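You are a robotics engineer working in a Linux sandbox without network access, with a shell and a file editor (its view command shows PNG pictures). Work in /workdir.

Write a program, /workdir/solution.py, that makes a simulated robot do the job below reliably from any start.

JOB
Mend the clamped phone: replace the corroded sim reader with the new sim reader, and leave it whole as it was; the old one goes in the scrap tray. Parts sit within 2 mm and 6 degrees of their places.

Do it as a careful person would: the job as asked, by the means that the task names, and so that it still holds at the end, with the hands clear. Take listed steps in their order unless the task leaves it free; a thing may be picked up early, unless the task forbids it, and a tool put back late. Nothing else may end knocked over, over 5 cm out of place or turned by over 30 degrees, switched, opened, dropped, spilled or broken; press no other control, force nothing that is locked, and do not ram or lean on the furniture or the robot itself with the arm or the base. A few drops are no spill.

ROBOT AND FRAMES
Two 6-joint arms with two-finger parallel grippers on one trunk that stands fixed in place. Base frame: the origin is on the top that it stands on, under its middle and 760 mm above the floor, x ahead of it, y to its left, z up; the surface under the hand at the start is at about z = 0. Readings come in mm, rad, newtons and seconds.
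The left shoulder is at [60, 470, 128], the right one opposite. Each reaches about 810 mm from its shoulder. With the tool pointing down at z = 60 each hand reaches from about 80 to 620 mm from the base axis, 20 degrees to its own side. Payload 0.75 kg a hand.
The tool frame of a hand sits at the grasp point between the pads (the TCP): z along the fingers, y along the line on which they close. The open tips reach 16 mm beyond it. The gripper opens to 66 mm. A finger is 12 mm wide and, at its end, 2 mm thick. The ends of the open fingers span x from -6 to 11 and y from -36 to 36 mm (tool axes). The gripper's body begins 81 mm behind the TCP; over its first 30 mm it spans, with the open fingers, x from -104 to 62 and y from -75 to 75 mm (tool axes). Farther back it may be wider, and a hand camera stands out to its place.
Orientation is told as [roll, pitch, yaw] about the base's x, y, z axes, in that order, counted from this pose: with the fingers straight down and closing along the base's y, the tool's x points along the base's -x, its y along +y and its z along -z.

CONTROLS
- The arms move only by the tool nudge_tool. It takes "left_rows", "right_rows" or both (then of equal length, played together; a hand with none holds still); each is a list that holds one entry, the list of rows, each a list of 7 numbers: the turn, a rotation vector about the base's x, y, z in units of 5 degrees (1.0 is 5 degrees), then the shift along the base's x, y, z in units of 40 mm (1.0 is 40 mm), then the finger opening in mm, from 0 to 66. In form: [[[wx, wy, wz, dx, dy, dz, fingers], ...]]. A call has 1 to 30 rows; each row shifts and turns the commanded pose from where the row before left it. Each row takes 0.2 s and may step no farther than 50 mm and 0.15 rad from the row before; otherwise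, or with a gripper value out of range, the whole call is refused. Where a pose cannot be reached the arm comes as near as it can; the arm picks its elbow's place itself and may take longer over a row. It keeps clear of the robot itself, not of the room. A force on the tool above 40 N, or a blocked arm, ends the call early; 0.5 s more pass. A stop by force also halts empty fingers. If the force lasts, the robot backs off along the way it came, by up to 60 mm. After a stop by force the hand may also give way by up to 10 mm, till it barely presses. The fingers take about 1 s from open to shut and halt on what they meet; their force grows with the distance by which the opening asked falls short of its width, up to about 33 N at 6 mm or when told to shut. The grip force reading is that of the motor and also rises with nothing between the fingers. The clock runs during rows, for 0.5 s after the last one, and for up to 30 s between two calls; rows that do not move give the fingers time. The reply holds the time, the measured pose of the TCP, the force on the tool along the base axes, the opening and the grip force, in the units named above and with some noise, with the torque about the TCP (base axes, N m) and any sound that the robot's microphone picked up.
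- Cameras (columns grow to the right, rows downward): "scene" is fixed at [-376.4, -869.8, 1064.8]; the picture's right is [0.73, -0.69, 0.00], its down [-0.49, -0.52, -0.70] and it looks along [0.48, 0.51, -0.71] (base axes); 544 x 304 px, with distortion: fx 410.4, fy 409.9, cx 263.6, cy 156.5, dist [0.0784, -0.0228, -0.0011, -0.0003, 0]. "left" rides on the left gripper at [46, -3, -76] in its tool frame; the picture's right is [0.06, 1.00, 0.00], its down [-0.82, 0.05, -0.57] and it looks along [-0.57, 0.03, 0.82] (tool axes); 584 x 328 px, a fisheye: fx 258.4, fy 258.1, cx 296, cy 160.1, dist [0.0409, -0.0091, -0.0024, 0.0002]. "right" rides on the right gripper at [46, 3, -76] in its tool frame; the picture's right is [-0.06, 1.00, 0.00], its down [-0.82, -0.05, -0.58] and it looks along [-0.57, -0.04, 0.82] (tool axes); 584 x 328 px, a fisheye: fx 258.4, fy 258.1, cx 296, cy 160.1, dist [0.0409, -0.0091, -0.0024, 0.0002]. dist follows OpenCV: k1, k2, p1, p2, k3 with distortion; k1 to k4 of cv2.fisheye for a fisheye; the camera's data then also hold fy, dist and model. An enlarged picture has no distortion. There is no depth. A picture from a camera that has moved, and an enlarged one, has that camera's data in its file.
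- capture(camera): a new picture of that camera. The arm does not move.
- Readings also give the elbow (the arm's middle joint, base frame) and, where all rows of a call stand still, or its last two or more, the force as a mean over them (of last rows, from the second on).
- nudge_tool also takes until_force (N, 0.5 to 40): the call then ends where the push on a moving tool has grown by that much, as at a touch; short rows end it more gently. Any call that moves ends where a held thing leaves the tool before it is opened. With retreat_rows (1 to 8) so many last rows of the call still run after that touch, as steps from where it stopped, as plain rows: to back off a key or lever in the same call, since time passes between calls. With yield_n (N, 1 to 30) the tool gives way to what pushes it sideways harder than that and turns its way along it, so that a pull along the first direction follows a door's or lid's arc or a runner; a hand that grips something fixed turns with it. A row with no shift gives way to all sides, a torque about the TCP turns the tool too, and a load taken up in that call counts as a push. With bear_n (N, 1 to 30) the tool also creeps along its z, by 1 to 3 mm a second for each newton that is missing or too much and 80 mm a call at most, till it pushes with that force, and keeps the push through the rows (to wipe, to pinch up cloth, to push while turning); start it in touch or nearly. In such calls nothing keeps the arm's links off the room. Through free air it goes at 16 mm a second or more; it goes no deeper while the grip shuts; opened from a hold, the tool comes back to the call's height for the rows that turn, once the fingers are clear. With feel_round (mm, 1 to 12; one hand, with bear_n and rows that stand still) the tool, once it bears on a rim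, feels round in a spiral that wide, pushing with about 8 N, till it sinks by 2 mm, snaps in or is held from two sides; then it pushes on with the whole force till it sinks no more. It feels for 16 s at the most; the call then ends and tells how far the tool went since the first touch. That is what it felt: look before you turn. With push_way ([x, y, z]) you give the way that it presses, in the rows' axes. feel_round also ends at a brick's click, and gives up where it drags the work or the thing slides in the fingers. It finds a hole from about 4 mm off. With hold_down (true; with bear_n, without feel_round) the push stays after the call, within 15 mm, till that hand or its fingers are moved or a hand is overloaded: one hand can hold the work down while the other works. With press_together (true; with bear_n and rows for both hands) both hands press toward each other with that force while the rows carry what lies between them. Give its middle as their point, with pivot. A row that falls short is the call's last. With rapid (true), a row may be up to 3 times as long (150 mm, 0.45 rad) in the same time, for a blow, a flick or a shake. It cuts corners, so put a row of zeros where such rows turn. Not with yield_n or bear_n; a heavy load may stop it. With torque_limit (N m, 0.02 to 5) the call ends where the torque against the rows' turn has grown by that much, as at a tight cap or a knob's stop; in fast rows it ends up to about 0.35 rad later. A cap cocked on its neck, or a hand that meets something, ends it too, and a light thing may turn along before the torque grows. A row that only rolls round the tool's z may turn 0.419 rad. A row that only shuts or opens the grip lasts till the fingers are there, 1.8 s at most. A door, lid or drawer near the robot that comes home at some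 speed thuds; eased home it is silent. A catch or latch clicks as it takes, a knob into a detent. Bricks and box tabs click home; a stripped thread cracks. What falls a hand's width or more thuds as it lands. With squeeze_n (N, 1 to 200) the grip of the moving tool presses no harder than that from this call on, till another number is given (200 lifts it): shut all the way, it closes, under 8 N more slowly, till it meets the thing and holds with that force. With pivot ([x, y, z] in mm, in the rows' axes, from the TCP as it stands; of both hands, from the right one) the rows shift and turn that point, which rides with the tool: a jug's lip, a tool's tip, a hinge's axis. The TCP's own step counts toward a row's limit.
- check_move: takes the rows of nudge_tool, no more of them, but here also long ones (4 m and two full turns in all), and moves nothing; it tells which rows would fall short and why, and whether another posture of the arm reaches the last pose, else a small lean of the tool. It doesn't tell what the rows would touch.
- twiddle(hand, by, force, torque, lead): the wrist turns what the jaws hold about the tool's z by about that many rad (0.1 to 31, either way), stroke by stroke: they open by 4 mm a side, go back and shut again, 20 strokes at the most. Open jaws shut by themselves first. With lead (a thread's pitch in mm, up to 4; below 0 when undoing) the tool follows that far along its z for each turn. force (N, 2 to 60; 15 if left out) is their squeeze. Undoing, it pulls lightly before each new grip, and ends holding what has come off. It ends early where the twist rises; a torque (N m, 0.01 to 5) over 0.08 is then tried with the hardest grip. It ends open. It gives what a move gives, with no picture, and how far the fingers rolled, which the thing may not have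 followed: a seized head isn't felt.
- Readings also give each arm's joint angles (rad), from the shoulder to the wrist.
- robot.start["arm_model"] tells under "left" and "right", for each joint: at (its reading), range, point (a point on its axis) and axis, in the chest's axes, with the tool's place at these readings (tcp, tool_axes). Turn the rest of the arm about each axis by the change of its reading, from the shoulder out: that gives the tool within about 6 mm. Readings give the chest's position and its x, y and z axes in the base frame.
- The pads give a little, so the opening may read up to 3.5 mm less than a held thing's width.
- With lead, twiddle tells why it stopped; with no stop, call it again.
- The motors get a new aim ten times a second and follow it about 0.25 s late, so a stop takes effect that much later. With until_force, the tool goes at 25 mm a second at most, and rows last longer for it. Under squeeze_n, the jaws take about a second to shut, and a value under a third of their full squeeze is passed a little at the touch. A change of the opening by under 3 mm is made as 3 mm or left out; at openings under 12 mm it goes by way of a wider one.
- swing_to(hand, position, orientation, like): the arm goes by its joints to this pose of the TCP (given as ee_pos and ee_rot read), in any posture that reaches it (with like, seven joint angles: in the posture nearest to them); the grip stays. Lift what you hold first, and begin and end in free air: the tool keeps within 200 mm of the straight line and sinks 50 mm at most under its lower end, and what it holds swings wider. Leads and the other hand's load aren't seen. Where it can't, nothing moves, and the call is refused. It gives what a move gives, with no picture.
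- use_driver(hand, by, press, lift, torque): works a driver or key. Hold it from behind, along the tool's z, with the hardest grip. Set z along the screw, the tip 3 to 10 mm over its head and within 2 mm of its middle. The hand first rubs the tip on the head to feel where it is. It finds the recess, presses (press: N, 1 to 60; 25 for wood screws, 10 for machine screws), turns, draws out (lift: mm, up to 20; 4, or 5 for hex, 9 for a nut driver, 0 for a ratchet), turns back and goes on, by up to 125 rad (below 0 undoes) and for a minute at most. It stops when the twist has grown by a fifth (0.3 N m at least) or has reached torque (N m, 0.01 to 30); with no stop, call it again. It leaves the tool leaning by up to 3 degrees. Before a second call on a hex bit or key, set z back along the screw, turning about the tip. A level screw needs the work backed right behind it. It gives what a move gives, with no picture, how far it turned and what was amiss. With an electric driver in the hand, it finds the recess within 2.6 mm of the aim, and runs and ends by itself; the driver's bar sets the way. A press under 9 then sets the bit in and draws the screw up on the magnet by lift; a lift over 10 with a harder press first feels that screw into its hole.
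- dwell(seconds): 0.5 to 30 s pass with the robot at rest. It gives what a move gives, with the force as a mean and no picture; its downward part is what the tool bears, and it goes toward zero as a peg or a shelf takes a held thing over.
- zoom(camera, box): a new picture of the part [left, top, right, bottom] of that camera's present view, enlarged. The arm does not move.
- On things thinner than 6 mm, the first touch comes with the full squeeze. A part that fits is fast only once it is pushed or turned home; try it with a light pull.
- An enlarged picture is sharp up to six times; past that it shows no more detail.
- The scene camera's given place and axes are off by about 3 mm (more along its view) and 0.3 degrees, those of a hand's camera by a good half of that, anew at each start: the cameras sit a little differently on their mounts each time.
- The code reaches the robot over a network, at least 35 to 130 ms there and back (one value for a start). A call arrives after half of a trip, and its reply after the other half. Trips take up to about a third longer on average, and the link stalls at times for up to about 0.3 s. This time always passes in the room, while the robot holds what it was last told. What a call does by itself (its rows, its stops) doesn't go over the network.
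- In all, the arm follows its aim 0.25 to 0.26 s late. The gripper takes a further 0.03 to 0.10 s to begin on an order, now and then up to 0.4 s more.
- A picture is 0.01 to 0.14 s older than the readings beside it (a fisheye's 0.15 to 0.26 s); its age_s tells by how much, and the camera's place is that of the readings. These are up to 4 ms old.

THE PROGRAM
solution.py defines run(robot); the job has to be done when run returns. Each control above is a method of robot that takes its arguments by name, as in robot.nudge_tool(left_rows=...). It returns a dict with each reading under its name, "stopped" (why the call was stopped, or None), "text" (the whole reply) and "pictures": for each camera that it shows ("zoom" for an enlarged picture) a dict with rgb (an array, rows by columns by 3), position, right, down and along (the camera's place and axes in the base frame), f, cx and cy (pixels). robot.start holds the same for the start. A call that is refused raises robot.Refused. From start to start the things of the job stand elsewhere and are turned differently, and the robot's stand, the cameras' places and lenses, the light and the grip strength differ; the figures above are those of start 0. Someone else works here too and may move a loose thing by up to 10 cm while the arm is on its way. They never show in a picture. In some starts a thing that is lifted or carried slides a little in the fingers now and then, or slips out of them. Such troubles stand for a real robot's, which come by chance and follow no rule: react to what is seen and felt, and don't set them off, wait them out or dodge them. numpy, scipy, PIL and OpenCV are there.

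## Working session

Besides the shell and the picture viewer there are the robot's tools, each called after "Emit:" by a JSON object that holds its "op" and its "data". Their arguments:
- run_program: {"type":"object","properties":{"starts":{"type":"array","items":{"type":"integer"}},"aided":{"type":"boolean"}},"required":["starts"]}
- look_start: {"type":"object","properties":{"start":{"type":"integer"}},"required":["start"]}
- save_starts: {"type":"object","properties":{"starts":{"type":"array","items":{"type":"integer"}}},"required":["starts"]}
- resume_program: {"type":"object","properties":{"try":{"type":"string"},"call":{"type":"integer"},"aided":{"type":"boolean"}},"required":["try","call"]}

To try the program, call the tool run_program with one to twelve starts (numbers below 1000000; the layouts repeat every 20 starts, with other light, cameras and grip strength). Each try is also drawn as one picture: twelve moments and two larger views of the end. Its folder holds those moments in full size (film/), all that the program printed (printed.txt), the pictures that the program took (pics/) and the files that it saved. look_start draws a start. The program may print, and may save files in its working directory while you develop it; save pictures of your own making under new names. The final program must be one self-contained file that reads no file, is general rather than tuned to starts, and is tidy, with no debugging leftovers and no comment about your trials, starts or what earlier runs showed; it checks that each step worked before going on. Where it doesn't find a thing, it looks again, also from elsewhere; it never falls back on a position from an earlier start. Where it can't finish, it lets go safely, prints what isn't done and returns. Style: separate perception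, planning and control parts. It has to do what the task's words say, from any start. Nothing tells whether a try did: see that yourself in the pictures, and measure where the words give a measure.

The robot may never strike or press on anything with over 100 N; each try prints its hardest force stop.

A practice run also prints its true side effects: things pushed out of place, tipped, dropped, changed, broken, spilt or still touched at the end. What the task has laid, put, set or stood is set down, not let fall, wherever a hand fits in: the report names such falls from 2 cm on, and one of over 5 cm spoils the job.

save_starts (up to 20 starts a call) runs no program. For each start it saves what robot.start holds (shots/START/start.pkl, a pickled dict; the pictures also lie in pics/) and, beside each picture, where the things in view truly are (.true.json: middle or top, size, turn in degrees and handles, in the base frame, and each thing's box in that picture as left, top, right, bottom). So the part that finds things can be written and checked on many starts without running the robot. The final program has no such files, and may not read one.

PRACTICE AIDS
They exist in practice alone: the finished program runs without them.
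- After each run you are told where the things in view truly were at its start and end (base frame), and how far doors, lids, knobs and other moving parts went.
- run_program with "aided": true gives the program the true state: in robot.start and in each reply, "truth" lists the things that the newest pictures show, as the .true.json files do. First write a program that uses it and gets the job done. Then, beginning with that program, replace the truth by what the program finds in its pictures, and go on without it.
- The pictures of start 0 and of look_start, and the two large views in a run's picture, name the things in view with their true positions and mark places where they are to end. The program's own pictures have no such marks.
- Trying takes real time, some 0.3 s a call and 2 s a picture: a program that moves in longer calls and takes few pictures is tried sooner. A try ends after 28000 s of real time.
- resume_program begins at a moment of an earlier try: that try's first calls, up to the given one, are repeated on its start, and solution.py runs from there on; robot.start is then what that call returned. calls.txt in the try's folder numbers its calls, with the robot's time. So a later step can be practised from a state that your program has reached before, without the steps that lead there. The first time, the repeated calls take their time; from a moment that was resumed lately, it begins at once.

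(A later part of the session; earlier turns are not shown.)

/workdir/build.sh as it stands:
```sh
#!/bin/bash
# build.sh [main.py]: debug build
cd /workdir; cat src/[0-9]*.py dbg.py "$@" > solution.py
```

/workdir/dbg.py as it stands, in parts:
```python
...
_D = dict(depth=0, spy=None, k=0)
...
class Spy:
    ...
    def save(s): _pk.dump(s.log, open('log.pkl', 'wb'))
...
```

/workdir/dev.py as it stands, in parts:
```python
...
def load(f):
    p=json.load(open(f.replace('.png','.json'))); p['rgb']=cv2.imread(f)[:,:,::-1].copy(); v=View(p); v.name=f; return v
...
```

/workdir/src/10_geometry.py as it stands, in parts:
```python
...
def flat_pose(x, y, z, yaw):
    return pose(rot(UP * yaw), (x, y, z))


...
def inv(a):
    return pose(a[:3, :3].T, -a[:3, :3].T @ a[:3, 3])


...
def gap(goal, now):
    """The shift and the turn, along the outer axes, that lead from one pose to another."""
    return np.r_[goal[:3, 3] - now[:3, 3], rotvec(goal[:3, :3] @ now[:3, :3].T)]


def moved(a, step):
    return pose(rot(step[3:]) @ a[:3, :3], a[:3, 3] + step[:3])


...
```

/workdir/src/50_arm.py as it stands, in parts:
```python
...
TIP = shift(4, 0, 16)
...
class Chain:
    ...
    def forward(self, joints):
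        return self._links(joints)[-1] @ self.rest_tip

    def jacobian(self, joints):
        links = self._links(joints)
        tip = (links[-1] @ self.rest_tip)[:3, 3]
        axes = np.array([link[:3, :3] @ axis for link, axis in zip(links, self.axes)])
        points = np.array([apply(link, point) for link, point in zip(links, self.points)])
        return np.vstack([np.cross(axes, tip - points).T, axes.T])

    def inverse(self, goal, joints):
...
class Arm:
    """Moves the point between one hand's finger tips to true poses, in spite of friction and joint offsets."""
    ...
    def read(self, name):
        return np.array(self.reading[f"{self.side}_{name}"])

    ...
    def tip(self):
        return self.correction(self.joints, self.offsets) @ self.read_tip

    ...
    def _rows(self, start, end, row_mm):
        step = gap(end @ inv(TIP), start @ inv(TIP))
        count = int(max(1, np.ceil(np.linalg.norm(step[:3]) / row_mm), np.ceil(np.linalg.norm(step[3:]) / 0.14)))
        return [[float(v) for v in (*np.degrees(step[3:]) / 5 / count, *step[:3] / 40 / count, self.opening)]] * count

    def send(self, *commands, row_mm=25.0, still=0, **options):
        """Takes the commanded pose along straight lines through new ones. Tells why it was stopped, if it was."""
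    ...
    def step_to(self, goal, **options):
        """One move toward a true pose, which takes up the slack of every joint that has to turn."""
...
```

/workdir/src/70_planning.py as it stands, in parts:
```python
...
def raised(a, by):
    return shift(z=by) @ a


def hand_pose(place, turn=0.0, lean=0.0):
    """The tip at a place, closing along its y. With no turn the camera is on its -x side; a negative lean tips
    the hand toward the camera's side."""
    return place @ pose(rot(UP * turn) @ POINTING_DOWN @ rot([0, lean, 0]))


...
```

```bash
cd /workdir && cat > id2.py <<'E'
import pickle,sys,glob,numpy as np,itertools
exec(''.join(open(f).read() for f in sorted(glob.glob('src/[0-9]*.py'))))
np.set_printoptions(precision=2,suppress=True,linewidth=220)
class R: pass
def series(run,start,side):
    r=R(); r.start=pickle.load(open(f'shots/{start}/start.pkl','rb')); arm=Arm(r,side)
    L=pickle.load(open(run+'/log.pkl','rb')); cmd=arm.command@inv(TIP); out=[]; q=arm.joints
    for i,(n,k,rep) in enumerate(L,1):
        if side+'_ee_pos' not in rep: continue
        rows=k.get(side+'_rows',[[]])[0]; Q=[]
        for row in rows:
            if any(row[:6]):
                cmd=moved(cmd,np.r_[np.array(row[3:6])*40,np.radians(np.array(row[:3])*5)]); q=arm.chain.inverse(cmd@TIP,q)
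                J=arm.chain.jacobian(q); d=cmd[:3,3]-(cmd@TIP)[:3,3]; J[:3]+=np.cross(J[3:].T,d).T; J[:3]/=1000
                Q.append((q,J))
        arm.reading=rep; out.append((i,Q,arm.joints,arm.read('contact_force')))
    return out
BAND=np.array([3.5,14,4.5,1.5,2,2])*1e-3
def sim(S,w,lam,tp,tr,seed='prev',minit=0,maxit=50,band=BAND):
    a=S[0][1][0][0].copy(); q=a.copy(); res=[]; nom=a
    for i,Q,qm,F in S:
        for nom,J in Q:
            W=np.r_[1,1,1,w,w,w]; Jw=J*W[:,None]; G=Jw.T@np.linalg.inv(Jw@Jw.T+lam**2*np.eye(6))@Jw
            if seed=='meas': a=q.copy()
            for it in range(maxit):
                e=J@(nom-a)
                if it>=minit and np.linalg.norm(e[:3])<tp and np.linalg.norm(e[3:])<tr: break
                a=a+G@(nom-a)
            q=np.clip(q,a-band,a+band)
        res.append(np.r_[qm-q,nom-a])
    return np.array(res)*1e3
if __name__=='__main__':
    D=[]
    for run,st,lo,hi in (('runs/022_start0',0,[(52,68),(85,113),(125,149)],0),('runs/021_start0',0,[(48,65),(82,112),(124,137)],0)):
        S=series(run,st,'right'); idx=np.array([any(a<=s[0]<=b for a,b in lo) for s in S]); D.append((S,idx))
    def score(*a,**k):
        r=np.vstack([sim(S,*a,**k)[idx] for S,idx in D])[:,:6]; return r.std(0)
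    print('exact',score(1,1e-6,1e-9,1e-9,maxit=1))
    out=[]
    for w,lam,tp,tr,seed,mi in itertools.product((.1,.3,1),(.02,.05,.1,.2),(5e-4,1e-3,2e-3),(.005,.01,.02),('prev','meas'),(0,1)):
        s=score(w,lam,tp,tr,seed,mi); out.append((np.linalg.norm(s[[1,2,4]]),w,lam,tp,tr,seed,mi,s))
    out.sort(key=lambda o:o[0])
    for o in out[:15]: print(o)
E
time python3 id2.py
```

```text
Traceback (most recent call last):
  File "/workdir/id2.py", line 38, in <module>
    print('exact',score(1,1e-6,1e-9,1e-9,maxit=1))
                  ~~~~~^^^^^^^^^^^^^^^^^^^^^^^^^^
  File "/workdir/id2.py", line 37, in score
    r=np.vstack([sim(S,*a,**k)[idx] for S,idx in D])[:,:6]; return r.std(0)
                 ~~~^^^^^^^^^^
  File "/workdir/id2.py", line 20, in sim
    a=S[0][1][0][0].copy(); q=a.copy(); res=[]; nom=a
      ~~~~~~~^^^
IndexError: list index out of range

real	0m1.117s
user	0m1.066s
sys	0m0.089s
```

```bash
cd /workdir && sed -i 's/a=S\[0\]\[1\]\[0\]\[0\].copy()/a=[s for s in S if s[1]][0][1][0][0].copy()/' id2.py && time python3 id2.py
```

```text
exact [2.1  5.13 7.96 2.29 6.61 2.41]
(np.float64(10.006696510718497), 1, 0.1, 0.001, 0.005, 'prev', 1, array([2.09, 4.77, 6.77, 2.3 , 5.61, 2.4 ]))
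(np.float64(10.006696510718497), 1, 0.1, 0.001, 0.01, 'prev', 1, array([2.09, 4.77, 6.77, 2.3 , 5.61, 2.4 ]))
(np.float64(10.006696510718497), 1, 0.1, 0.001, 0.02, 'prev', 1, array([2.09, 4.77, 6.77, 2.3 , 5.61, 2.4 ]))
(np.float64(10.011465499915595), 0.3, 0.2, 0.0005, 0.005, 'prev', 1, array([2.13, 4.98, 6.71, 2.32, 5.51, 2.32]))
(np.float64(10.011465499915595), 0.3, 0.2, 0.0005, 0.01, 'prev', 1, array([2.13, 4.98, 6.71, 2.32, 5.51, 2.32]))
(np.float64(10.011465499915595), 0.3, 0.2, 0.0005, 0.02, 'prev', 1, array([2.13, 4.98, 6.71, 2.32, 5.51, 2.32]))
(np.float64(10.0180015894275), 0.3, 0.1, 0.0005, 0.005, 'prev', 1, array([2.11, 4.94, 6.74, 2.3 , 5.52, 2.36]))
(np.float64(10.0180015894275), 0.3, 0.1, 0.0005, 0.01, 'prev', 1, array([2.11, 4.94, 6.74, 2.3 , 5.52, 2.36]))
(np.float64(10.0180015894275), 0.3, 0.1, 0.0005, 0.02, 'prev', 1, array([2.11, 4.94, 6.74, 2.3 , 5.52, 2.36]))
(np.float64(10.0227634927917), 0.3, 0.2, 0.0005, 0.005, 'prev', 0, array([2.13, 4.99, 6.72, 2.32, 5.51, 2.32]))
(np.float64(10.0227634927917), 0.3, 0.2, 0.0005, 0.01, 'prev', 0, array([2.13, 4.99, 6.72, 2.32, 5.51, 2.32]))
(np.float64(10.0227634927917), 0.3, 0.2, 0.0005, 0.02, 'prev', 0, array([2.13, 4.99, 6.72, 2.32, 5.51, 2.32]))
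(np.float64(10.033329183359164), 1, 0.1, 0.001, 0.005, 'prev', 0, array([2.1 , 4.78, 6.77, 2.32, 5.65, 2.36]))
(np.float64(10.033329183359164), 1, 0.1, 0.001, 0.01, 'prev', 0, array([2.1 , 4.78, 6.77, 2.32, 5.65, 2.36]))
(np.float64(10.033329183359164), 1, 0.1, 0.001, 0.02, 'prev', 0, array([2.1 , 4.78, 6.77, 2.32, 5.65, 2.36]))
real	0m9.207s
user	0m9.228s
sys	0m0.070s
```

```bash
cd /workdir && cat > id3.py <<'E'
from id2 import *
S=series('runs/022_start0',0,'right'); r=sim(S,1,1e-6,1e-9,1e-9,maxit=1)
m=np.array([85<=s[0]<=113 or s[0]>124 for s in S]); mu=r[m].mean(0); print(mu)
prev=None
for s,x in zip(S,r-mu):
    if s[0]>=84 and s[1]:
        J=s[1][-1][1]; c=J@x[:6]
        print(s[0],len(s[1]),'dnom',np.round((s[1][-1][0]-prev)*1e3)[[1,2,4]],'res',x[:6].round(0),'cart',c.round(1),s[3])
    if s[1]: prev=s[1][-1][0]
E
python3 id3.py
```

```text
[ -0.05  23.43 -15.08  -3.52  28.06  -6.4   -0.     0.    -0.     0.     0.    -0.  ]
84 2 dnom [-58.  22.   6.] res [ -5.  18. -24.  -0.  13.  -0.] cart [ 3.4  1.3 -2.5 -7.   2.6 -5.3] [ 8.2 15.1 -4.5]
87 2 dnom [ 38.  61. -80.] res [-1.  5. -7.  1.  2. -0.] cart [ 0.7  0.8 -0.5  0.1  0.8 -1.1] [2.8 5.4 2.3]
88 1 dnom [ -0.  -1. -13.] res [-4.  4.  2.  1. -3. -2.] cart [ 1.3 -1.1 -2.8 -2.8  2.7 -1.8] [3.6 8.3 1.5]
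89 1 dnom [-0. -4.  2.] res [-3.  4.  2.  2. -3. -2.] cart [ 0.9 -0.9 -2.8 -2.5  3.7 -1.5] [ 0.9  1.7 -1. ]
90 1 dnom [-0. -5.  2.] res [-2.  5.  1.  2.  4. -2.] cart [ 0.1 -1.8 -2.9 -8.7  6.3 -1.1] [-3.9 -7.6 -2.2]
91 1 dnom [-0. -7. -3.] res [-1.  3.  3. -1. -1. -2.] cart [ 0.6 -1.1 -2.6 -5.1  0.9  1.1] [ 0.1  0.3 -0.4]
92 1 dnom [ -0.  31. -30.] res [-1.  3.  1. -1.  4.  4.] cart [-0.1 -1.5 -2.1 -7.7  2.5 -4.2] [3.2 7.2 0.9]
93 1 dnom [-0.  2. -2.] res [-0.  3.  5. -3. -2.  4.] cart [ 0.  -1.4 -3.3 -6.4  0.4 -3.3] [4.3 8.2 0.9]
94 1 dnom [ 0. -4.  3.] res [ 0.  3.  5. -4. -2.  7.] cart [ 0.1 -1.4 -3.3 -6.8 -0.9 -5.2] [-1.4 -3.3 -0.8]
95 1 dnom [-0. -2.  3.] res [-1.  3.  5.  5. -1. -5.] cart [-1.  -1.  -3.1 -4.3  6.8  2.8] [-4.1 -7.3 -0.9]
96 1 dnom [  7. -13.  13.] res [-1. -3. 12. -2. -9.  2.] cart [ 0.2 -1.6 -1.7 -0.7 -1.9 -1.5] [-3.8 -8.1 -1.9]
97 1 dnom [  7. -12.  11.] res [-1. -7.  5. -1. -5.  2.] cart [ 0.9 -0.3  2.3  6.  -3.6 -2.5] [ -5.8 -11.4  -0.7]
98 1 dnom [ -0.  15. -13.] res [-1. -5. -1. -2. -1.  2.] cart [ 1.1  0.4  2.9  5.8 -4.6 -2.7] [-1.4 -5.   1.8]
99 1 dnom [-0. 10. -5.] res [-0. -5.  3. -1. -5.  4.] cart [ 0.4  0.3  1.6  5.6 -3.9 -2.9] [2.2 4.2 3.4]
100 1 dnom [-0. -5.  3.] res [ 0. -5.  3. -2. -3.  4.] cart [ 0.3  0.   1.5  3.6 -3.7 -2.8] [-4.3 -9.7  0.3]
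101 1 dnom [-0. -3.  3.] res [ 1. -4.  2. -3. -5.  5.] cart [ 0.5  0.7  1.5  5.4 -5.2 -3.4] [-3.3 -8.4  0.8]
102 1 dnom [-0. -3.  3.] res [ 1. -3.  2. -0.  1. -4.] cart [-0.5 -0.3  0.9 -0.3 -0.2  4.3] [-4.6 -7.7  0.2]
103 1 dnom [-0. -3. -0.] res [ 0. -3.  6.  0. -3. -0.] cart [-0.6 -0.6 -0.2 -0.   0.5  0.5] [-0.1 -0.8  0.9]
104 1 dnom [-0. -3.  1.] res [ 0. -2.  8.  0. -4. -2.] cart [-0.7 -1.1 -1.2 -1.8  1.2  2.2] [-2.9 -6.9  0.3]
105 1 dnom [-0. -3.  1.] res [ 0. -2.  6.  1. -2. -2.] cart [-0.7 -0.8 -0.6 -1.2  1.6  2. ] [-3.7 -7.9 -1.1]
107 1 dnom [ -0. -15.  18.] res [-0. -2.  9.  2. -3.  0.] cart [-1.1 -1.4 -1.8 -3.   4.2 -0.8] [ -5.8 -10.5  -5.3]
108 1 dnom [-3. -5.  8.] res [-0. -1. 10.  3. -3.  2.] cart [-1.3 -1.6 -2.4 -4.   5.3 -2.2] [-4.2 -8.  -2.6]
109 1 dnom [-3. -5.  8.] res [-1. -2. 13.  2. -5.  1.] cart [-1.2 -2.2 -3.  -5.   4.7 -1.3] [-0.9 -3.8 -2.7]
110 1 dnom [-3. -5.  8.] res [-1. -1.  7.  2. -2. -0.] cart [-0.6 -1.2 -1.3 -2.3  3.4 -0.8] [-3.  -5.5 -4. ]
111 1 dnom [-3. -6.  8.] res [-1. -2.  6.  2. -3. -1.] cart [-0.4 -0.8 -0.9 -0.2  2.4 -0.4] [-2.9 -4.6 -4.2]
112 1 dnom [ -0. -34.  37.] res [-1. -2. 11.  1. -5.  1.] cart [-0.4 -1.7 -2.1 -2.9  2.9 -2.1] [-2.5 -5.4 -4.7]
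115 6 dnom [-80. 126. -75.] res [ 5. -4. -9. -0.  9. -3.] cart [-2.1  1.3  4.3  2.9 -1.3  7.4] [ 3.8 16.9 -1. ]
116 1 dnom [  0.  21. -16.] res [ -2. -10.  -0.  -2.   2.   1.] cart [ 1.7 -0.1  5.3  8.  -4.3 -3. ] [ 4.1 14.7 -0.5]
117 3 dnom [ 76.  50. -95.] res [  0. -10.  -2.  -2.   6.  -2.] cart [ 0.4  0.4  6.   5.5 -3.7  2.4] [0.5 1.5 3.6]
118 1 dnom [  0.  37. -54.] res [ -2. -11.  -1.   1.  10.  -1.] cart [ 0.6 -0.5  5.6  2.   0.1 -1.4] [1.8 4.5 7.8]
120 3 dnom [-65. -37.  66.] res [  3. -10.   9.   1.  -3.  -3.] cart [-1.8 -0.9  2.5  4.  -0.4  5.2] [ 0.4  1.2 -5.9]
124 2 dnom [-27. -41.  68.] res [  3. -14.  12.  -0.  -4.  -2.] cart [-2.  -1.3  3.5  5.2 -1.8  5.3] [-0.6  0.3 -5.7]
125 6 dnom [ 111. -152.  102.] res [-5. -6.  5.  1. -1. -2.] cart [ 1.7 -1.5  2.   2.7 -0.2 -2.5] [ -6.6 -12.6  -1. ]
126 1 dnom [ -0. -13.  19.] res [ 4. -4. -3. -2.  1. -1.] cart [-1.2  1.4  2.9  4.  -4.5  5.5] [ -4.8 -12.6  -1.2]
127 1 dnom [ 0. 11.  3.] res [ 1.  3. -8. -2. 11. -0.] cart [-0.3 -0.2  0.8 -6.4  0.4  1.6] [ -5.1 -10.1  -0.6]
128 1 dnom [-31.  11. -14.] res [  1.   5. -19.  -1.  15.  -1.] cart [ 0.5  1.5  2.9 -1.8 -0.6  1.2] [ 6.2 13.1 -0.9]
131 2 dnom [ 33.  72. -92.] res [  2.  -1. -10.  -0.   8.  -0.] cart [-0.2  1.4  3.5  2.2 -1.6  1.4] [1.9 3.6 3.3]
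132 1 dnom [ -0.  12. -21.] res [  0.  -1. -13.  -0.  11.  -2.] cart [ 0.7  1.5  4.1  2.6 -1.6  1.1] [1.4 1.7 2.6]
133 1 dnom [-0.  1.  0.] res [  1.  -0. -10.  -0.   9.  -2.] cart [ 0.3  1.2  3.2  1.4 -1.   1.8] [-0.6  0.2  2.4]
134 1 dnom [-0. -4.  0.] res [  0.   1. -11.  -1.   6.  -2.] cart [ 0.7  1.7  2.6  3.2 -2.3  1.9] [0.5 2.7 1.5]
135 1 dnom [-0. -4.  4.] res [  1.   1. -10.  -0.   4.  -1.] cart [ 0.6  1.8  2.4  4.2 -2.5  1.9] [1.4 2.5 2.1]
136 1 dnom [-0. -3.  5.] res [ 0.  1. -7. -0. -1. -2.] cart [ 0.8  2.   1.6  6.5 -3.4  2.1] [1.  2.4 1.6]
137 1 dnom [-0. -4.  5.] res [ 0.  1. -3. -0. -5. -1.] cart [ 0.8  1.6  0.4  6.  -3.1  1.5] [-0.3  0.   0.2]
138 1 dnom [-0. -4.  4.] res [  1.   0.   2.  -0. -10.   0.] cart [-0.   1.4 -0.8  6.1 -3.2  1.5] [3.4 6.1 0.7]
139 1 dnom [-0. -4.  4.] res [ 2.  1.  6. -1. -9. -0.] cart [-0.8  0.4 -2.1  2.  -1.3  2.5] [-0.6 -1.6 -0.8]
140 1 dnom [-0. -4.  2.] res [ 2.  1.  7. -0. -5. -0.] cart [-1.2 -0.7 -2.6 -3.1  1.1  2.4] [-4.1 -8.9 -1.9]
141 1 dnom [-0. -2. -3.] res [ 2.  1. -5. -0.  3.  0.] cart [-0.4  1.2  1.2  1.9 -0.9  1.2] [ -5.4 -10.3  -0.7]
142 1 dnom [ -0.  11. -10.] res [ 2.  1. -7. -0.  9.  1.] cart [-0.9  0.4  1.4 -3.4  1.1  0.8] [0.2 0.6 1.7]
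143 1 dnom [-0. 11. -7.] res [ 2.  1. -1. -1.  0.  1.] cart [-0.8  0.6 -0.1 -0.2 -0.5  1.3] [2.6 5.4 1.7]
144 1 dnom [-0. -5.  5.] res [ 2.  1. -1. -1. -1.  1.] cart [-0.6  0.8 -0.1  0.9 -1.   0.9] [0.2 0.8 1.3]
145 1 dnom [-0. -4.  5.] res [ 2.  1. -1. -1. -6.  2.] cart [-0.2  1.7 -0.2  5.4 -3.   0.8] [0.  1.5 0.4]
148 2 dnom [-46. -53.  72.] res [ 1. -6.  2.  1. -1. -0.] cart [-0.5  0.2  2.5  4.6 -1.3  1. ] [ 1.   0.5 -5.1]
149 1 dnom [ -0.  20. -20.] res [ 1. -6. -2.  1.  0. -1.] cart [-0.2  0.9  4.   7.6 -2.3  1.7] [ 7.2 14.9 -0.1]
```

```bash
cd /workdir && cat > exp2.py <<'E'
def run(robot):
    robot=Spy(robot); _D['quiet']=True
    R=Arm(robot,'right'); L=Arm(robot,'left'); rng=np.random.default_rng(robot.start['right_ee_pos'][0].__hash__()%1000)
    L.step_to(hand_pose(flat_pose(290,220,150,0),-np.pi/2))
    def jstep(d,still=5):
        q=R.chain.inverse(R.command,R.joints); R.send(R.chain.forward(q+np.array(d)*1e-3),still=still)
    for X in (293,343):
        G=hand_pose(flat_pose(X,5,75,-np.pi/2))
        R.step_to(raised(G,30)); R.step_to(raised(G,30)); R.step_to(G)
        print('X',X)
        C=R.command.copy()
        for name,up in (('cart25',None),('joint',[8,-45,-15,5,15,8]),('joint2',[8,-45,15,5,-15,8])):
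            M=[]
            for i in range(10):
                Ci=moved(C,np.r_[rng.normal(0,.3,3),0,0,0]); q=R.chain.inverse(Ci,R.joints)
                R.send(raised(Ci,25) if up is None else R.chain.forward(q+np.array(up)*1e-3),Ci,still=6); a=gap(R.tip,Ci); R.send(still=8); M.append(np.r_[gap(R.tip,Ci)[:3],(gap(R.tip,Ci)-a)[2]])
            M=np.array(M); print(name,'mean',M.mean(0),'sd',M.std(0),'z',(M[:,2]-M[:,2].mean()).round(1))
        for name in ('shoulder','cart','shoulder up'):
          for rep in range(2):
            s=-1 if 'up' in name else 1
            R.send(raised(C,s*28),raised(C,s*5),still=6); P=[R.tip[:3,3]]
            for i in range(12):
                if name=='cart': R.send(raised(R.command,-.7),still=5)
                else: jstep([0,1.45*s,0,0,0,0])
                P.append(R.tip[:3,3])
            P=np.diff(P,axis=0); print(name,'dz',P[:,2].round(1),'sd lat',P[:,:2].std(0))
    robot.save()
E
./build.sh exp2.py
```

```text
(no output)
```

Emit:
{"op": "run_program", "data": {"starts": [0]}}

```text
start 0: the program ran to its end; ended at 575 s after 283 calls; force stops 0; side effects: none; picture: runs/023_start0/film.png
truly, at the start (base frame, mm): clamped keypad phone middle [293.0, 10.0, 19.0], turned -90.0 degrees; new sim reader middle [295.0, 170.0, 18.0], turned -90.0 degrees; battery cover middle [293.0, 10.0, 32.0], turned -90.0 degrees; scrap tray top [278.0, -187.0, 17.0], turned -97.0 degrees; scrap tray middle [278.0, -187.0, 21.0], turned -97.0 degrees; opening card middle [380.0, -34.0, 4.0], turned -20.0 degrees; glue remover middle [454.0, -174.0, 28.0], turned 9.0 degrees; toothbrush middle [446.0, -91.0, 12.0], turned -4.0 degrees; precision screwdriver middle [440.0, -108.0, 12.0], turned -3.0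 degrees; right mouse button middle [380.0, -263.0, 37.0], slid to -0.0 (shut 0.0, open 1.0); scroll wheel middle [379.0, -276.0, 41.0], turned to 0.0 degrees (shut 0.0, open 360.0); computer mouse middle [355.0, -277.0, 32.0], turned 4.0 degrees; left mouse button middle [382.0, -289.0, 37.0], slid to -0.0 (shut 0.0, open 1.0); slim screwdriver middle [486.0, -129.0, 4.0], turned 0.0 degrees; spare part pad middle [295.0, 170.0, 10.0], turned -90.0 degrees; tweezer leg middle [413.0, 24.0, 7.0], turned to -0.0 degrees (shut 0.0, open 5.0)
truly, at the end (base frame, mm): clamped keypad phone middle [293.0, 10.0, 19.0], turned -90.0 degrees; new sim reader middle [295.0, 170.0, 18.0], turned -90.0 degrees; battery cover middle [293.0, 10.0, 32.0], turned -90.0 degrees; scrap tray top [278.0, -187.0, 17.0], turned -97.0 degrees; opening card middle [380.0, -34.0, 4.0], turned -20.0 degrees; tweezer leg middle [413.0, 24.0, 7.0], turned to -0.0 degrees (shut 0.0, open 5.0); tweezers middle [409.0, 18.0, 7.0], turned -159.0 degrees; silicone work mat middle [400.0, 100.0, 4.0], turned -90.0 degrees; magnet pin middle [422.0, 97.0, 16.0], turned -86.0 degrees; magnet pin middle [459.0, 71.0, 16.0], turned -86.0 degrees; toothbrush middle [446.0, -91.0, 12.0], turned -4.0 degrees; opened phone middle [485.0, -39.0, 11.0], turned -89.0 degrees; wiping tissue middle [488.0, -7.0, 15.0], its own corners [[462.0, 36.0, 16.0], [448.0, -28.0, 12.0], [510.0, -52.0, 12.0], [532.0, 13.0, 9.0]], 86% lying open; precision screwdriver middle [440.0, -108.0, 12.0], turned -3.0 degrees; spare part pad middle [295.0, 170.0, 10.0], turned -90.0 degrees; phone mainboard middle [461.0, 98.0, 16.0], turned -86.0 degrees
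truly, parts that move: right mouse button slides from 0 (shut) to 1 (open) mm: -0 at the start, -0 to -0 on the way, -0 at the end; scroll wheel turns from 0 (shut) to 360 (open) degrees: 0 at the start, 0 to 0 on the way, 0 at the end; left mouse button slides from 0 (shut) to 1 (open) mm: -0 at the start, -0 to -0 on the way, -0 at the end; tweezer leg turns from 0 (shut) to 5 (open) degrees: -0 at the start, -0 to -0 on the way, -0 at the end
X 293
cart25 mean [-0.58 -2.56 -3.3  -0.12] sd [0.74 1.19 3.12 0.19] z [-4.3 -2.6  0.6 -3.  -0.3 -0.2  2.8  2.  -1.8  6.9]
joint mean [-2.6  -0.88  2.42 -0.59] sd [0.63 0.88 1.07 0.16] z [ 1.1  0.5 -2.  -0.1 -1.2 -0.9  1.4  0.6  1.1 -0.6]
joint2 mean [-1.8  -2.3   0.6  -0.18] sd [0.55 0.65 0.87 0.2 ] z [ 1.   0.9 -0.6 -0.1 -0.3 -0.   0.3  0.5  0.6 -2.2]
shoulder dz [-0.5 -0.2 -0.6 -1.1 -0.3 -0.4 -0.9 -0.9 -1.1 -3.  -0.1 -0.4] sd lat [0.14 0.3 ]
shoulder dz [ 0.1  0.   0.   0.1  0.   0.  -0.2 -0.3 -0.2 -0.2 -1.1 -0.1] sd lat [0.34 0.31]
cart dz [-0.5 -0.2 -2.1 -0.1 -0.2 -0.6 -2.  -0.2 -0.2 -2.7 -0.1 -0.1] sd lat [0.19 0.3 ]
cart dz [-3.2 -2.8 -0.2 -1.4 -0.2 -2.1 -0.2 -0.2 -0.5 -2.  -0.1 -0.2] sd lat [0.19 0.51]
shoulder up dz [ 0.4  1.8  1.8  0.3  0.1  0.2 -0.   0.4  0.6  0.6  0.5 -0.7] sd lat [0.33 0.47]
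shoulder up dz [ 0.2  0.3  0.2  0.2  1.4 -0.1  0.1  0.3  0.2  1.5  0.5  0.4] sd lat [0.39 0.49]
X 343
cart25 mean [-1.57 -3.09 -6.6  -0.05] sd [0.93 1.23 3.7  0.25] z [-6.   1.8  2.4 -4.1  4.1  0.8 -4.6 -1.5  1.6  5.5]
joint mean [-2.06 -1.1   1.89 -0.49] sd [1.02 0.21 1.48 0.27] z [ 2.4 -0.4 -1.6 -0.2  1.6 -1.  -0.8 -1.1 -1.3  2.5]
joint2 mean [-1.64 -2.26  0.22 -0.08] sd [0.48 0.54 0.6  0.17] z [ 0.3  1.3 -0.1 -0.3 -0.2 -0.1 -0.7 -1.   0.3  0.4]
shoulder dz [-0.4 -1.7 -0.3 -0.  -2.   0.  -1.8 -0.1 -0.2 -0.4 -0.8 -0.4] sd lat [0.27 0.69]
shoulder dz [ 0.1  0.1 -0.4 -0.   0.2  0.5  0.2  0.1  0.1 -0.1 -0.2 -0.2] sd lat [0.38 0.29]
cart dz [-0.1 -0.1 -0.1 -0.1 -0.1 -0.3 -0.2 -0.3 -0.  -0.3 -1.7 -0.2] sd lat [0.21 0.24]
cart dz [-2.3 -0.1 -2.8  0.   0.  -0.2 -0.1 -0.1  0.  -0.2 -2.6 -0.2] sd lat [0.16 0.21]
shoulder up dz [ 2.7  0.3 -1.5  0.1  0.3 -0.   0.4  0.6  0.2  0.3  0.4  0.4] sd lat [0.22 0.4 ]
shoulder up dz [ 3.1  0.6  0.3 -0.1 -0.3 -0.4  0.3  0.6  0.9  0.5  0.2  0.3] sd lat [0.32 0.48]
```

```bash
cd /workdir && cat > exp2.py <<'E'
def run(robot):
    robot=Spy(robot); _D['quiet']=True
    R=Arm(robot,'right'); L=Arm(robot,'left'); rng=np.random.default_rng(robot.start['right_ee_pos'][0].__hash__()%1000)
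    L.step_to(hand_pose(flat_pose(290,220,150,0),-np.pi/2))
    V=dict(A=([8,-45,15,5,-15,8],0,1),A2=([8,-45,15,5,-15,8],2,1),A3=([8,-45,15,5,-15,8],2,3),B=([10,-50,30,8,-30,10],2,1),C=([10,-60,20,8,-10,10],2,1),D=([10,-45,0,8,-10,10],2,1),E=([15,-80,40,10,-40,15],2,1),I=([10,-50,30,8,30,10],2,1),J=([10,-60,-25,8,25,10],2,1))
    out={}
    for X in (293,343):
        G=hand_pose(flat_pose(X,5,75,-np.pi/2))
        R.step_to(raised(G,30)); R.step_to(raised(G,30)); R.step_to(G)
        C=R.command.copy()
        for name,(up,pause,n) in V.items():
            M=[]
            for i in range(11):
                Ci=moved(C,np.r_[rng.normal(0,.5,3),0,0,0]); q=R.chain.inverse(Ci,R.joints); U=R.chain.forward(q+np.array(up)*1e-3)
                z=[[0,0,0,0,0,0,66.]]; rows=R._rows(R.command,U,45)+z*pause
                P=[R.chain.forward(q+np.array(up)*1e-3*(1-k/n)) for k in range(n+1)]
                for a,b in zip(P,P[1:]): rows+=R._rows(a,b,45)
                R.reading=robot.nudge_tool(right_rows=[rows+z*7]); R.command=Ci
                M.append(np.r_[gap(R.tip,Ci)[:3],(R.joints-q)*1e3])
            out[X,name]=np.array(M[1:])
    _pk.dump(out,open('out.pkl','wb'))
E
./build.sh exp2.py
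```

```text
(no output)
```

Emit:
{"op": "run_program", "data": {"starts": [0,1,2]}}

```text
start 0: the program ran to its end; ended at 569 s after 205 calls; force stops 0; side effects: none; picture: runs/024_start0/film.png
truly, at the start (base frame, mm): clamped keypad phone middle [293.0, 10.0, 19.0], turned -90.0 degrees; new sim reader middle [295.0, 170.0, 18.0], turned -90.0 degrees; battery cover middle [293.0, 10.0, 32.0], turned -90.0 degrees; scrap tray top [278.0, -187.0, 17.0], turned -97.0 degrees; scrap tray middle [278.0, -187.0, 21.0], turned -97.0 degrees; opening card middle [380.0, -34.0, 4.0], turned -20.0 degrees; glue remover middle [454.0, -174.0, 28.0], turned 9.0 degrees; toothbrush middle [446.0, -91.0, 12.0], turned -4.0 degrees; precision screwdriver middle [440.0, -108.0, 12.0], turned -3.0 degrees; right mouse button middle [380.0, -263.0, 37.0], slid to -0.0 (shut 0.0, open 1.0); scroll wheel middle [379.0, -276.0, 41.0], turned to 0.0 degrees (shut 0.0, open 360.0); computer mouse middle [355.0, -277.0, 32.0], turned 4.0 degrees; left mouse button middle [382.0, -289.0, 37.0], slid to -0.0 (shut 0.0, open 1.0); slim screwdriver middle [486.0, -129.0, 4.0], turned 0.0 degrees; spare part pad middle [295.0, 170.0, 10.0], turned -90.0 degrees; tweezer leg middle [413.0, 24.0, 7.0], turned to -0.0 degrees (shut 0.0, open 5.0)
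truly, at the end (base frame, mm): clamped keypad phone middle [293.0, 10.0, 19.0], turned -90.0 degrees; new sim reader middle [295.0, 170.0, 18.0], turned -90.0 degrees; battery cover middle [293.0, 10.0, 32.0], turned -90.0 degrees; scrap tray top [278.0, -187.0, 17.0], turned -97.0 degrees; opening card middle [380.0, -34.0, 4.0], turned -20.0 degrees; tweezer leg middle [413.0, 24.0, 7.0], turned to -0.0 degrees (shut 0.0, open 5.0); tweezers middle [409.0, 18.0, 7.0], turned -159.0 degrees; silicone work mat middle [400.0, 100.0, 4.0], turned -90.0 degrees; magnet pin middle [422.0, 97.0, 16.0], turned -86.0 degrees; toothbrush middle [446.0, -91.0, 12.0], turned -4.0 degrees; magnet pin middle [459.0, 71.0, 16.0], turned -86.0 degrees; opened phone middle [485.0, -39.0, 11.0], turned -89.0 degrees; wiping tissue middle [488.0, -7.0, 15.0], its own corners [[462.0, 36.0, 16.0], [448.0, -28.0, 12.0], [510.0, -52.0, 12.0], [532.0, 13.0, 9.0]], 86% lying open; precision screwdriver middle [440.0, -108.0, 12.0], turned -3.0 degrees; spare part pad middle [295.0, 170.0, 10.0], turned -90.0 degrees; phone mainboard middle [461.0, 98.0, 16.0], turned -86.0 degrees
truly, parts that move: right mouse button slides from 0 (shut) to 1 (open) mm: -0 at the start, -0 to -0 on the way, -0 at the end; scroll wheel turns from 0 (shut) to 360 (open) degrees: 0 at the start, 0 to 0 on the way, 0 at the end; left mouse button slides from 0 (shut) to 1 (open) mm: -0 at the start, -0 to -0 on the way, -0 at the end; tweezer leg turns from 0 (shut) to 5 (open) degrees: -0 at the start, -0 to -0 on the way, -0 at the end

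start 1: the program ran to its end; ended at 567 s after 205 calls; force stops 0; side effects: none; picture: runs/024_start1/film.png
truly, at the start (base frame, mm): clamped keypad phone middle [343.0, 10.0, 19.0], turned -90.0 degrees; new sim reader middle [345.0, 170.0, 18.0], turned -90.0 degrees; battery cover middle [343.0, 10.0, 32.0], turned -90.0 degrees; scrap tray top [323.0, -189.0, 17.0], turned -90.0 degrees; scrap tray middle [323.0, -189.0, 21.0], turned -90.0 degrees; spare part pad middle [345.0, 170.0, 10.0], turned -90.0 degrees; right mouse button middle [430.0, -263.0, 37.0], slid to -0.0 (shut 0.0, open 1.0); computer mouse middle [405.0, -277.0, 32.0], turned 4.0 degrees; magnet pin middle [472.0, 97.0, 16.0], turned -86.0 degrees; silicone work mat middle [450.0, 100.0, 4.0], turned -90.0 degrees; glue remover middle [504.0, -174.0, 28.0], turned 9.0 degrees; opening card middle [430.0, -34.0, 4.0], turned -20.0 degrees; tweezer leg middle [463.0, 24.0, 7.0], turned to -0.0 degrees (shut 0.0, open 5.0); precision screwdriver middle [490.0, -108.0, 12.0], turned -4.0 degrees; toothbrush middle [496.0, -91.0, 12.0], turned -4.0 degrees; tweezers middle [459.0, 17.0, 7.0], turned -159.0 degrees
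truly, at the end (base frame, mm): clamped keypad phone middle [343.0, 10.0, 19.0], turned -90.0 degrees; new sim reader middle [345.0, 170.0, 18.0], turned -90.0 degrees; battery cover middle [343.0, 10.0, 32.0], turned -90.0 degrees; scrap tray top [323.0, -189.0, 17.0], turned -90.0 degrees; opening card middle [430.0, -34.0, 4.0], turned -20.0 degrees; tweezer leg middle [463.0, 24.0, 7.0], turned to -0.0 degrees (shut 0.0, open 5.0); tweezers middle [459.0, 17.0, 7.0], turned -159.0 degrees; silicone work mat middle [450.0, 100.0, 4.0], turned -90.0 degrees; magnet pin middle [472.0, 97.0, 16.0], turned -86.0 degrees; spare part pad middle [345.0, 170.0, 10.0], turned -90.0 degrees; toothbrush middle [496.0, -91.0, 12.0], turned -4.0 degrees; magnet pin middle [509.0, 71.0, 16.0], turned -86.0 degrees; precision screwdriver middle [490.0, -108.0, 12.0], turned -4.0 degrees; scrap tray middle [323.0, -189.0, 21.0], turned -90.0 degrees; opened phone middle [535.0, -39.0, 11.0], turned -89.0 degrees; wiping tissue middle [538.0, -7.0, 15.0], its own corners [[512.0, 36.0, 16.0], [498.0, -28.0, 12.0], [560.0, -53.0, 12.0], [582.0, 12.0, 9.0]], 86% lying open
truly, parts that move: right mouse button slides from 0 (shut) to 1 (open) mm: -0 at the start, -0 to -0 on the way, -0 at the end; tweezer leg turns from 0 (shut) to 5 (open) degrees: -0 at the start, -0 to -0 on the way, -0 at the end

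start 2: the program ran to its end; ended at 574 s after 205 calls; force stops 0; side effects: none; picture: runs/024_start2/film.png
truly, at the start (base frame, mm): clamped keypad phone middle [343.0, 10.0, 19.0], turned -90.0 degrees; new sim reader middle [345.0, 170.0, 18.0], turned -90.0 degrees; battery cover middle [343.0, 10.0, 32.0], turned -90.0 degrees; scrap tray top [331.0, -182.0, 17.0], turned -92.0 degrees; scrap tray middle [331.0, -182.0, 21.0], turned -92.0 degrees; spare part pad middle [345.0, 170.0, 10.0], turned -90.0 degrees; right mouse button middle [430.0, -263.0, 37.0], slid to -0.0 (shut 0.0, open 1.0); magnet pin middle [472.0, 97.0, 16.0], turned -86.0 degrees; computer mouse middle [405.0, -277.0, 32.0], turned 4.0 degrees; opening card middle [430.0, -34.0, 4.0], turned -20.0 degrees; silicone work mat middle [450.0, 100.0, 4.0], turned -90.0 degrees; glue remover middle [504.0, -174.0, 28.0], turned 9.0 degrees; toothbrush middle [496.0, -91.0, 12.0], turned -4.0 degrees; precision screwdriver middle [490.0, -108.0, 12.0], turned -3.0 degrees; magnet pin middle [511.0, 125.0, 16.0], turned -86.0 degrees; tweezer leg middle [463.0, 24.0, 7.0], turned to -0.0 degrees (shut 0.0, open 5.0)
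truly, at the end (base frame, mm): clamped keypad phone middle [343.0, 10.0, 19.0], turned -90.0 degrees; new sim reader middle [345.0, 170.0, 18.0], turned -90.0 degrees; battery cover middle [343.0, 10.0, 32.0], turned -90.0 degrees; scrap tray top [331.0, -182.0, 17.0], turned -92.0 degrees; opening card middle [430.0, -34.0, 4.0], turned -20.0 degrees; tweezer leg middle [463.0, 24.0, 7.0], turned to -0.0 degrees (shut 0.0, open 5.0); tweezers middle [459.0, 18.0, 7.0], turned -159.0 degrees; spare part pad middle [345.0, 170.0, 10.0], turned -90.0 degrees; silicone work mat middle [450.0, 100.0, 4.0], turned -90.0 degrees; magnet pin middle [472.0, 97.0, 16.0], turned -86.0 degrees; toothbrush middle [496.0, -91.0, 12.0], turned -4.0 degrees; magnet pin middle [509.0, 71.0, 16.0], turned -86.0 degrees; scrap tray middle [331.0, -182.0, 21.0], turned -92.0 degrees; precision screwdriver middle [490.0, -108.0, 12.0], turned -3.0 degrees; opened phone middle [535.0, -39.0, 11.0], turned -89.0 degrees; wiping tissue middle [538.0, -7.0, 15.0], its own corners [[512.0, 36.0, 16.0], [498.0, -28.0, 12.0], [560.0, -52.0, 12.0], [582.0, 13.0, 9.0]], 86% lying open
truly, parts that move: right mouse button slides from 0 (shut) to 1 (open) mm: -0 at the start, -0 to -0 on the way, -0 at the end; tweezer leg turns from 0 (shut) to 5 (open) degrees: -0 at the start, -0 to -0 on the way, -0 at the end
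```

```bash
cd /workdir && cat > o1.py <<'E'
import pickle,glob,sys,numpy as np
np.set_printoptions(precision=2,suppress=True,linewidth=220)
O=[pickle.load(open(f,'rb')) for f in sorted(glob.glob('runs/%s_*/out.pkl'%sys.argv[1]))]
for k in O[0]:
    M=np.vstack([o[k]-o[k].mean(0) for o in O]); print(k,'sd',M.std(0)[:3],'q',M.std(0)[3:].round(1),'mean q',O[0][k].mean(0)[3:].round(0),O[1][k].mean(0)[3:].round(0))
E
python3 o1.py 024
```

```text
(293, 'A') sd [0.56 0.53 0.85] q [1.2 2.7 3.6 1.5 3.7 2.5] mean q [ 4.  4. -8. -4. 25.  2.] [ 5.  3. -6. -5. 17.  1.]
(293, 'A2') sd [0.76 0.6  0.91] q [1.3 3.5 5.3 1.4 4.1 2.1] mean q [  5.   6. -12.  -4.  26.   2.] [ 4.  3. -6. -3. 19. -1.]
(293, 'A3') sd [0.59 0.51 0.89] q [1.1 2.4 2.3 0.8 2.9 2. ] mean q [ 5.  2. -5. -3. 24.  3.] [ 5.  2. -6. -3. 18.  2.]
(293, 'B') sd [0.96 0.99 0.61] q [1.7 4.5 9.3 2.  5.6 2. ] mean q [ 6.  7. -9. -3. 27.  1.] [ 5.  2. -4. -5. 17.  3.]
(293, 'C') sd [1.12 1.02 1.1 ] q [2.  4.2 6.8 1.7 3.4 2.6] mean q [  7.   5. -13.  -5.  33.   3.] [ 6. -0. -0. -5. 18.  5.]
(293, 'D') sd [0.81 0.62 1.13] q [1.4 2.5 3.2 1.9 2.8 2.7] mean q [  6.   8. -24.  -4.  32.   2.] [ 4. -0. -8. -3. 18.  3.]
(293, 'E') sd [0.89 0.92 0.86] q [2.  3.5 6.2 1.5 3.7 2.8] mean q [ 5.  6. -9. -3. 27.  2.] [ 4.  1. -3. -3. 19.  2.]
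(293, 'I') sd [0.76 0.91 0.61] q [1.6 3.5 6.8 1.4 3.7 2.5] mean q [  2.   9. -16.  -2.  40.   1.] [ 5.  2. -5. -4. 25.  3.]
(293, 'J') sd [1.34 1.31 0.97] q [2.5 6.3 9.9 1.8 5.1 2.8] mean q [  6.   7. -20.  -4.  30.   3.] [ 4. -0. -8. -3. 20.  3.]
(343, 'A') sd [0.85 0.75 0.7 ] q [1.5 3.  5.8 0.9 3.7 2.5] mean q [  2.  15. -29.  -5.  35.  -2.] [ 5.  2. -2. -6. 17.  1.]
(343, 'A2') sd [0.5  0.94 1.37] q [1.6 3.9 6.2 1.9 3.6 1.5] mean q [  3.  11. -20.  -3.  33.  -1.] [ 4. -1.  1. -3. 16.  0.]
(343, 'A3') sd [0.5  0.51 0.76] q [1.  2.7 4.4 1.2 3.4 1.6] mean q [  4.   8. -19.  -3.  35.  -3.] [ 4.  3. -3. -3. 18. -1.]
(343, 'B') sd [0.9  0.72 1.  ] q [1.9 3.5 6.3 1.5 4.7 1.8] mean q [  5.   9. -22.  -4.  38.  -2.] [ 4. -0.  6. -5. 10.  1.]
(343, 'C') sd [0.84 0.84 1.13] q [1.9 5.  8.2 2.1 5.6 2. ] mean q [  4.   6. -16.  -5.  35.  -3.] [ 3.  2.  1. -5. 16.  1.]
(343, 'D') sd [0.73 1.09 1.24] q [1.7 5.9 9.4 1.6 5.7 2. ] mean q [  5.  10. -25.  -5.  37.  -3.] [ 3.  4. -7. -5. 17.  1.]
(343, 'E') sd [1.51 0.77 1.06] q [2.6 5.6 9.8 1.8 5.1 2.4] mean q [  4.   8. -17.  -4.  35.  -2.] [ 1.  6. -8. -1. 18. -1.]
(343, 'I') sd [0.83 0.92 0.61] q [1.7 4.2 7.1 1.3 4.2 2.5] mean q [  7.   4. -12.  -5.  38.   0.] [ 3.  6. -5. -3. 22.  1.]
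(343, 'J') sd [1.27 1.11 1.47] q [2.3 6.  9.7 1.6 4.7 2.9] mean q [  3.  15. -37.  -5.  40.  -4.] [ 5.  4. -8. -5. 18.  2.]
```

```bash
cd /workdir && python3 - <<'E'
s=open('exp2.py').read()
i=s.index('    V=dict'); j=s.index('    out={}')
s=s[:i]+'''    A=[8,-45,15,5,-15,8]; B=[10,-50,30,8,-30,10]; lin=lambda n:np.linspace(1,0,n+1); geo=[1,.6,.35,.18,.08,.03,0]
    V=dict(A3=(A,1,lin(3)),A6=(A,1,lin(6)),A12=(A,1,lin(12)),Ag=(A,1,geo),B6=(B,1,lin(6)),Bg=(B,1,geo),B12=(B,1,lin(12)),K6=([12,-60,20,8,-20,10],1,lin(6)),J6=([10,-50,-25,8,25,10],1,lin(6)),Jg=([10,-50,-25,8,25,10],1,geo),Ig=([10,-50,25,8,20,10],1,geo))
'''+s[j:]
s=s.replace("*(1-k/n)) for k in range(n+1)]","*k) for k in n]").replace("range(11)","range(13)")
open('exp2.py','w').write(s)
E
./build.sh exp2.py
```

```text
(no output)
```

Emit:
{"op": "run_program", "data": {"starts": [0,1]}}

```text
start 0: the program ran to its end; ended at 1089 s after 293 calls; force stops 0; side effects: none; picture: runs/025_start0/film.png
truly, at the start (base frame, mm): clamped keypad phone middle [293.0, 10.0, 19.0], turned -90.0 degrees; new sim reader middle [295.0, 170.0, 18.0], turned -90.0 degrees; battery cover middle [293.0, 10.0, 32.0], turned -90.0 degrees; scrap tray top [278.0, -187.0, 17.0], turned -97.0 degrees; scrap tray middle [278.0, -187.0, 21.0], turned -97.0 degrees; opening card middle [380.0, -34.0, 4.0], turned -20.0 degrees; glue remover middle [454.0, -174.0, 28.0], turned 9.0 degrees; toothbrush middle [446.0, -91.0, 12.0], turned -4.0 degrees; precision screwdriver middle [440.0, -108.0, 12.0], turned -3.0 degrees; right mouse button middle [380.0, -263.0, 37.0], slid to -0.0 (shut 0.0, open 1.0); scroll wheel middle [379.0, -276.0, 41.0], turned to 0.0 degrees (shut 0.0, open 360.0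); computer mouse middle [355.0, -277.0, 32.0], turned 4.0 degrees; left mouse button middle [382.0, -289.0, 37.0], slid to -0.0 (shut 0.0, open 1.0); slim screwdriver middle [486.0, -129.0, 4.0], turned 0.0 degrees; spare part pad middle [295.0, 170.0, 10.0], turned -90.0 degrees; tweezer leg middle [413.0, 24.0, 7.0], turned to -0.0 degrees (shut 0.0, open 5.0)
truly, at the end (base frame, mm): clamped keypad phone middle [293.0, 10.0, 19.0], turned -90.0 degrees; new sim reader middle [295.0, 170.0, 18.0], turned -90.0 degrees; battery cover middle [293.0, 10.0, 32.0], turned -90.0 degrees; scrap tray top [278.0, -187.0, 17.0], turned -97.0 degrees; opening card middle [380.0, -34.0, 4.0], turned -20.0 degrees; tweezer leg middle [413.0, 24.0, 7.0], turned to -0.0 degrees (shut 0.0, open 5.0); tweezers middle [409.0, 18.0, 7.0], turned -159.0 degrees; silicone work mat middle [400.0, 100.0, 4.0], turned -90.0 degrees; magnet pin middle [422.0, 97.0, 16.0], turned -86.0 degrees; magnet pin middle [459.0, 71.0, 16.0], turned -86.0 degrees; toothbrush middle [446.0, -91.0, 12.0], turned -4.0 degrees; wiping tissue middle [488.0, -7.0, 15.0], its own corners [[462.0, 36.0, 16.0], [448.0, -28.0, 12.0], [510.0, -52.0, 12.0], [532.0, 13.0, 9.0]], 86% lying open; opened phone middle [485.0, -39.0, 11.0], turned -89.0 degrees; spare part pad middle [295.0, 170.0, 10.0], turned -90.0 degrees; precision screwdriver middle [440.0, -108.0, 12.0], turned -3.0 degrees; phone mainboard middle [461.0, 98.0, 16.0], turned -86.0 degrees
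truly, parts that move: right mouse button slides from 0 (shut) to 1 (open) mm: -0 at the start, -0 to -0 on the way, -0 at the end; scroll wheel turns from 0 (shut) to 360 (open) degrees: 0 at the start, 0 to 0 on the way, 0 at the end; left mouse button slides from 0 (shut) to 1 (open) mm: -0 at the start, -0 to -0 on the way, -0 at the end; tweezer leg turns from 0 (shut) to 5 (open) degrees: -0 at the start, -0 to -0 on the way, -0 at the end

start 1: the program ran to its end; ended at 1086 s after 293 calls; force stops 0; side effects: none; picture: runs/025_start1/film.png
truly, at the start (base frame, mm): clamped keypad phone middle [343.0, 10.0, 19.0], turned -90.0 degrees; new sim reader middle [345.0, 170.0, 18.0], turned -90.0 degrees; battery cover middle [343.0, 10.0, 32.0], turned -90.0 degrees; scrap tray top [323.0, -189.0, 17.0], turned -90.0 degrees; scrap tray middle [323.0, -189.0, 21.0], turned -90.0 degrees; spare part pad middle [345.0, 170.0, 10.0], turned -90.0 degrees; right mouse button middle [430.0, -263.0, 37.0], slid to -0.0 (shut 0.0, open 1.0); computer mouse middle [405.0, -277.0, 32.0], turned 4.0 degrees; magnet pin middle [472.0, 97.0, 16.0], turned -86.0 degrees; silicone work mat middle [450.0, 100.0, 4.0], turned -90.0 degrees; glue remover middle [504.0, -174.0, 28.0], turned 9.0 degrees; opening card middle [430.0, -34.0, 4.0], turned -20.0 degrees; tweezer leg middle [463.0, 24.0, 7.0], turned to -0.0 degrees (shut 0.0, open 5.0); precision screwdriver middle [490.0, -108.0, 12.0], turned -4.0 degrees; toothbrush middle [496.0, -91.0, 12.0], turned -4.0 degrees; tweezers middle [459.0, 17.0, 7.0], turned -159.0 degrees
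truly, at the end (base frame, mm): clamped keypad phone middle [343.0, 10.0, 19.0], turned -90.0 degrees; new sim reader middle [345.0, 170.0, 18.0], turned -90.0 degrees; battery cover middle [343.0, 10.0, 32.0], turned -90.0 degrees; scrap tray top [323.0, -189.0, 17.0], turned -90.0 degrees; opening card middle [430.0, -34.0, 4.0], turned -20.0 degrees; tweezer leg middle [463.0, 24.0, 7.0], turned to -0.0 degrees (shut 0.0, open 5.0); tweezers middle [459.0, 17.0, 7.0], turned -159.0 degrees; silicone work mat middle [450.0, 100.0, 4.0], turned -90.0 degrees; magnet pin middle [472.0, 97.0, 16.0], turned -86.0 degrees; spare part pad middle [345.0, 170.0, 10.0], turned -90.0 degrees; magnet pin middle [509.0, 71.0, 16.0], turned -86.0 degrees; toothbrush middle [496.0, -91.0, 12.0], turned -4.0 degrees; precision screwdriver middle [490.0, -108.0, 12.0], turned -4.0 degrees; opened phone middle [535.0, -39.0, 11.0], turned -89.0 degrees; wiping tissue middle [538.0, -7.0, 15.0], its own corners [[512.0, 36.0, 16.0], [498.0, -28.0, 12.0], [560.0, -53.0, 12.0], [582.0, 12.0, 9.0]], 86% lying open; phone mainboard middle [511.0, 98.0, 16.0], turned -86.0 degrees
truly, parts that move: right mouse button slides from 0 (shut) to 1 (open) mm: -0 at the start, -0 to -0 on the way, -0 at the end; tweezer leg turns from 0 (shut) to 5 (open) degrees: -0 at the start, -0 to -0 on the way, -0 at the end
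```

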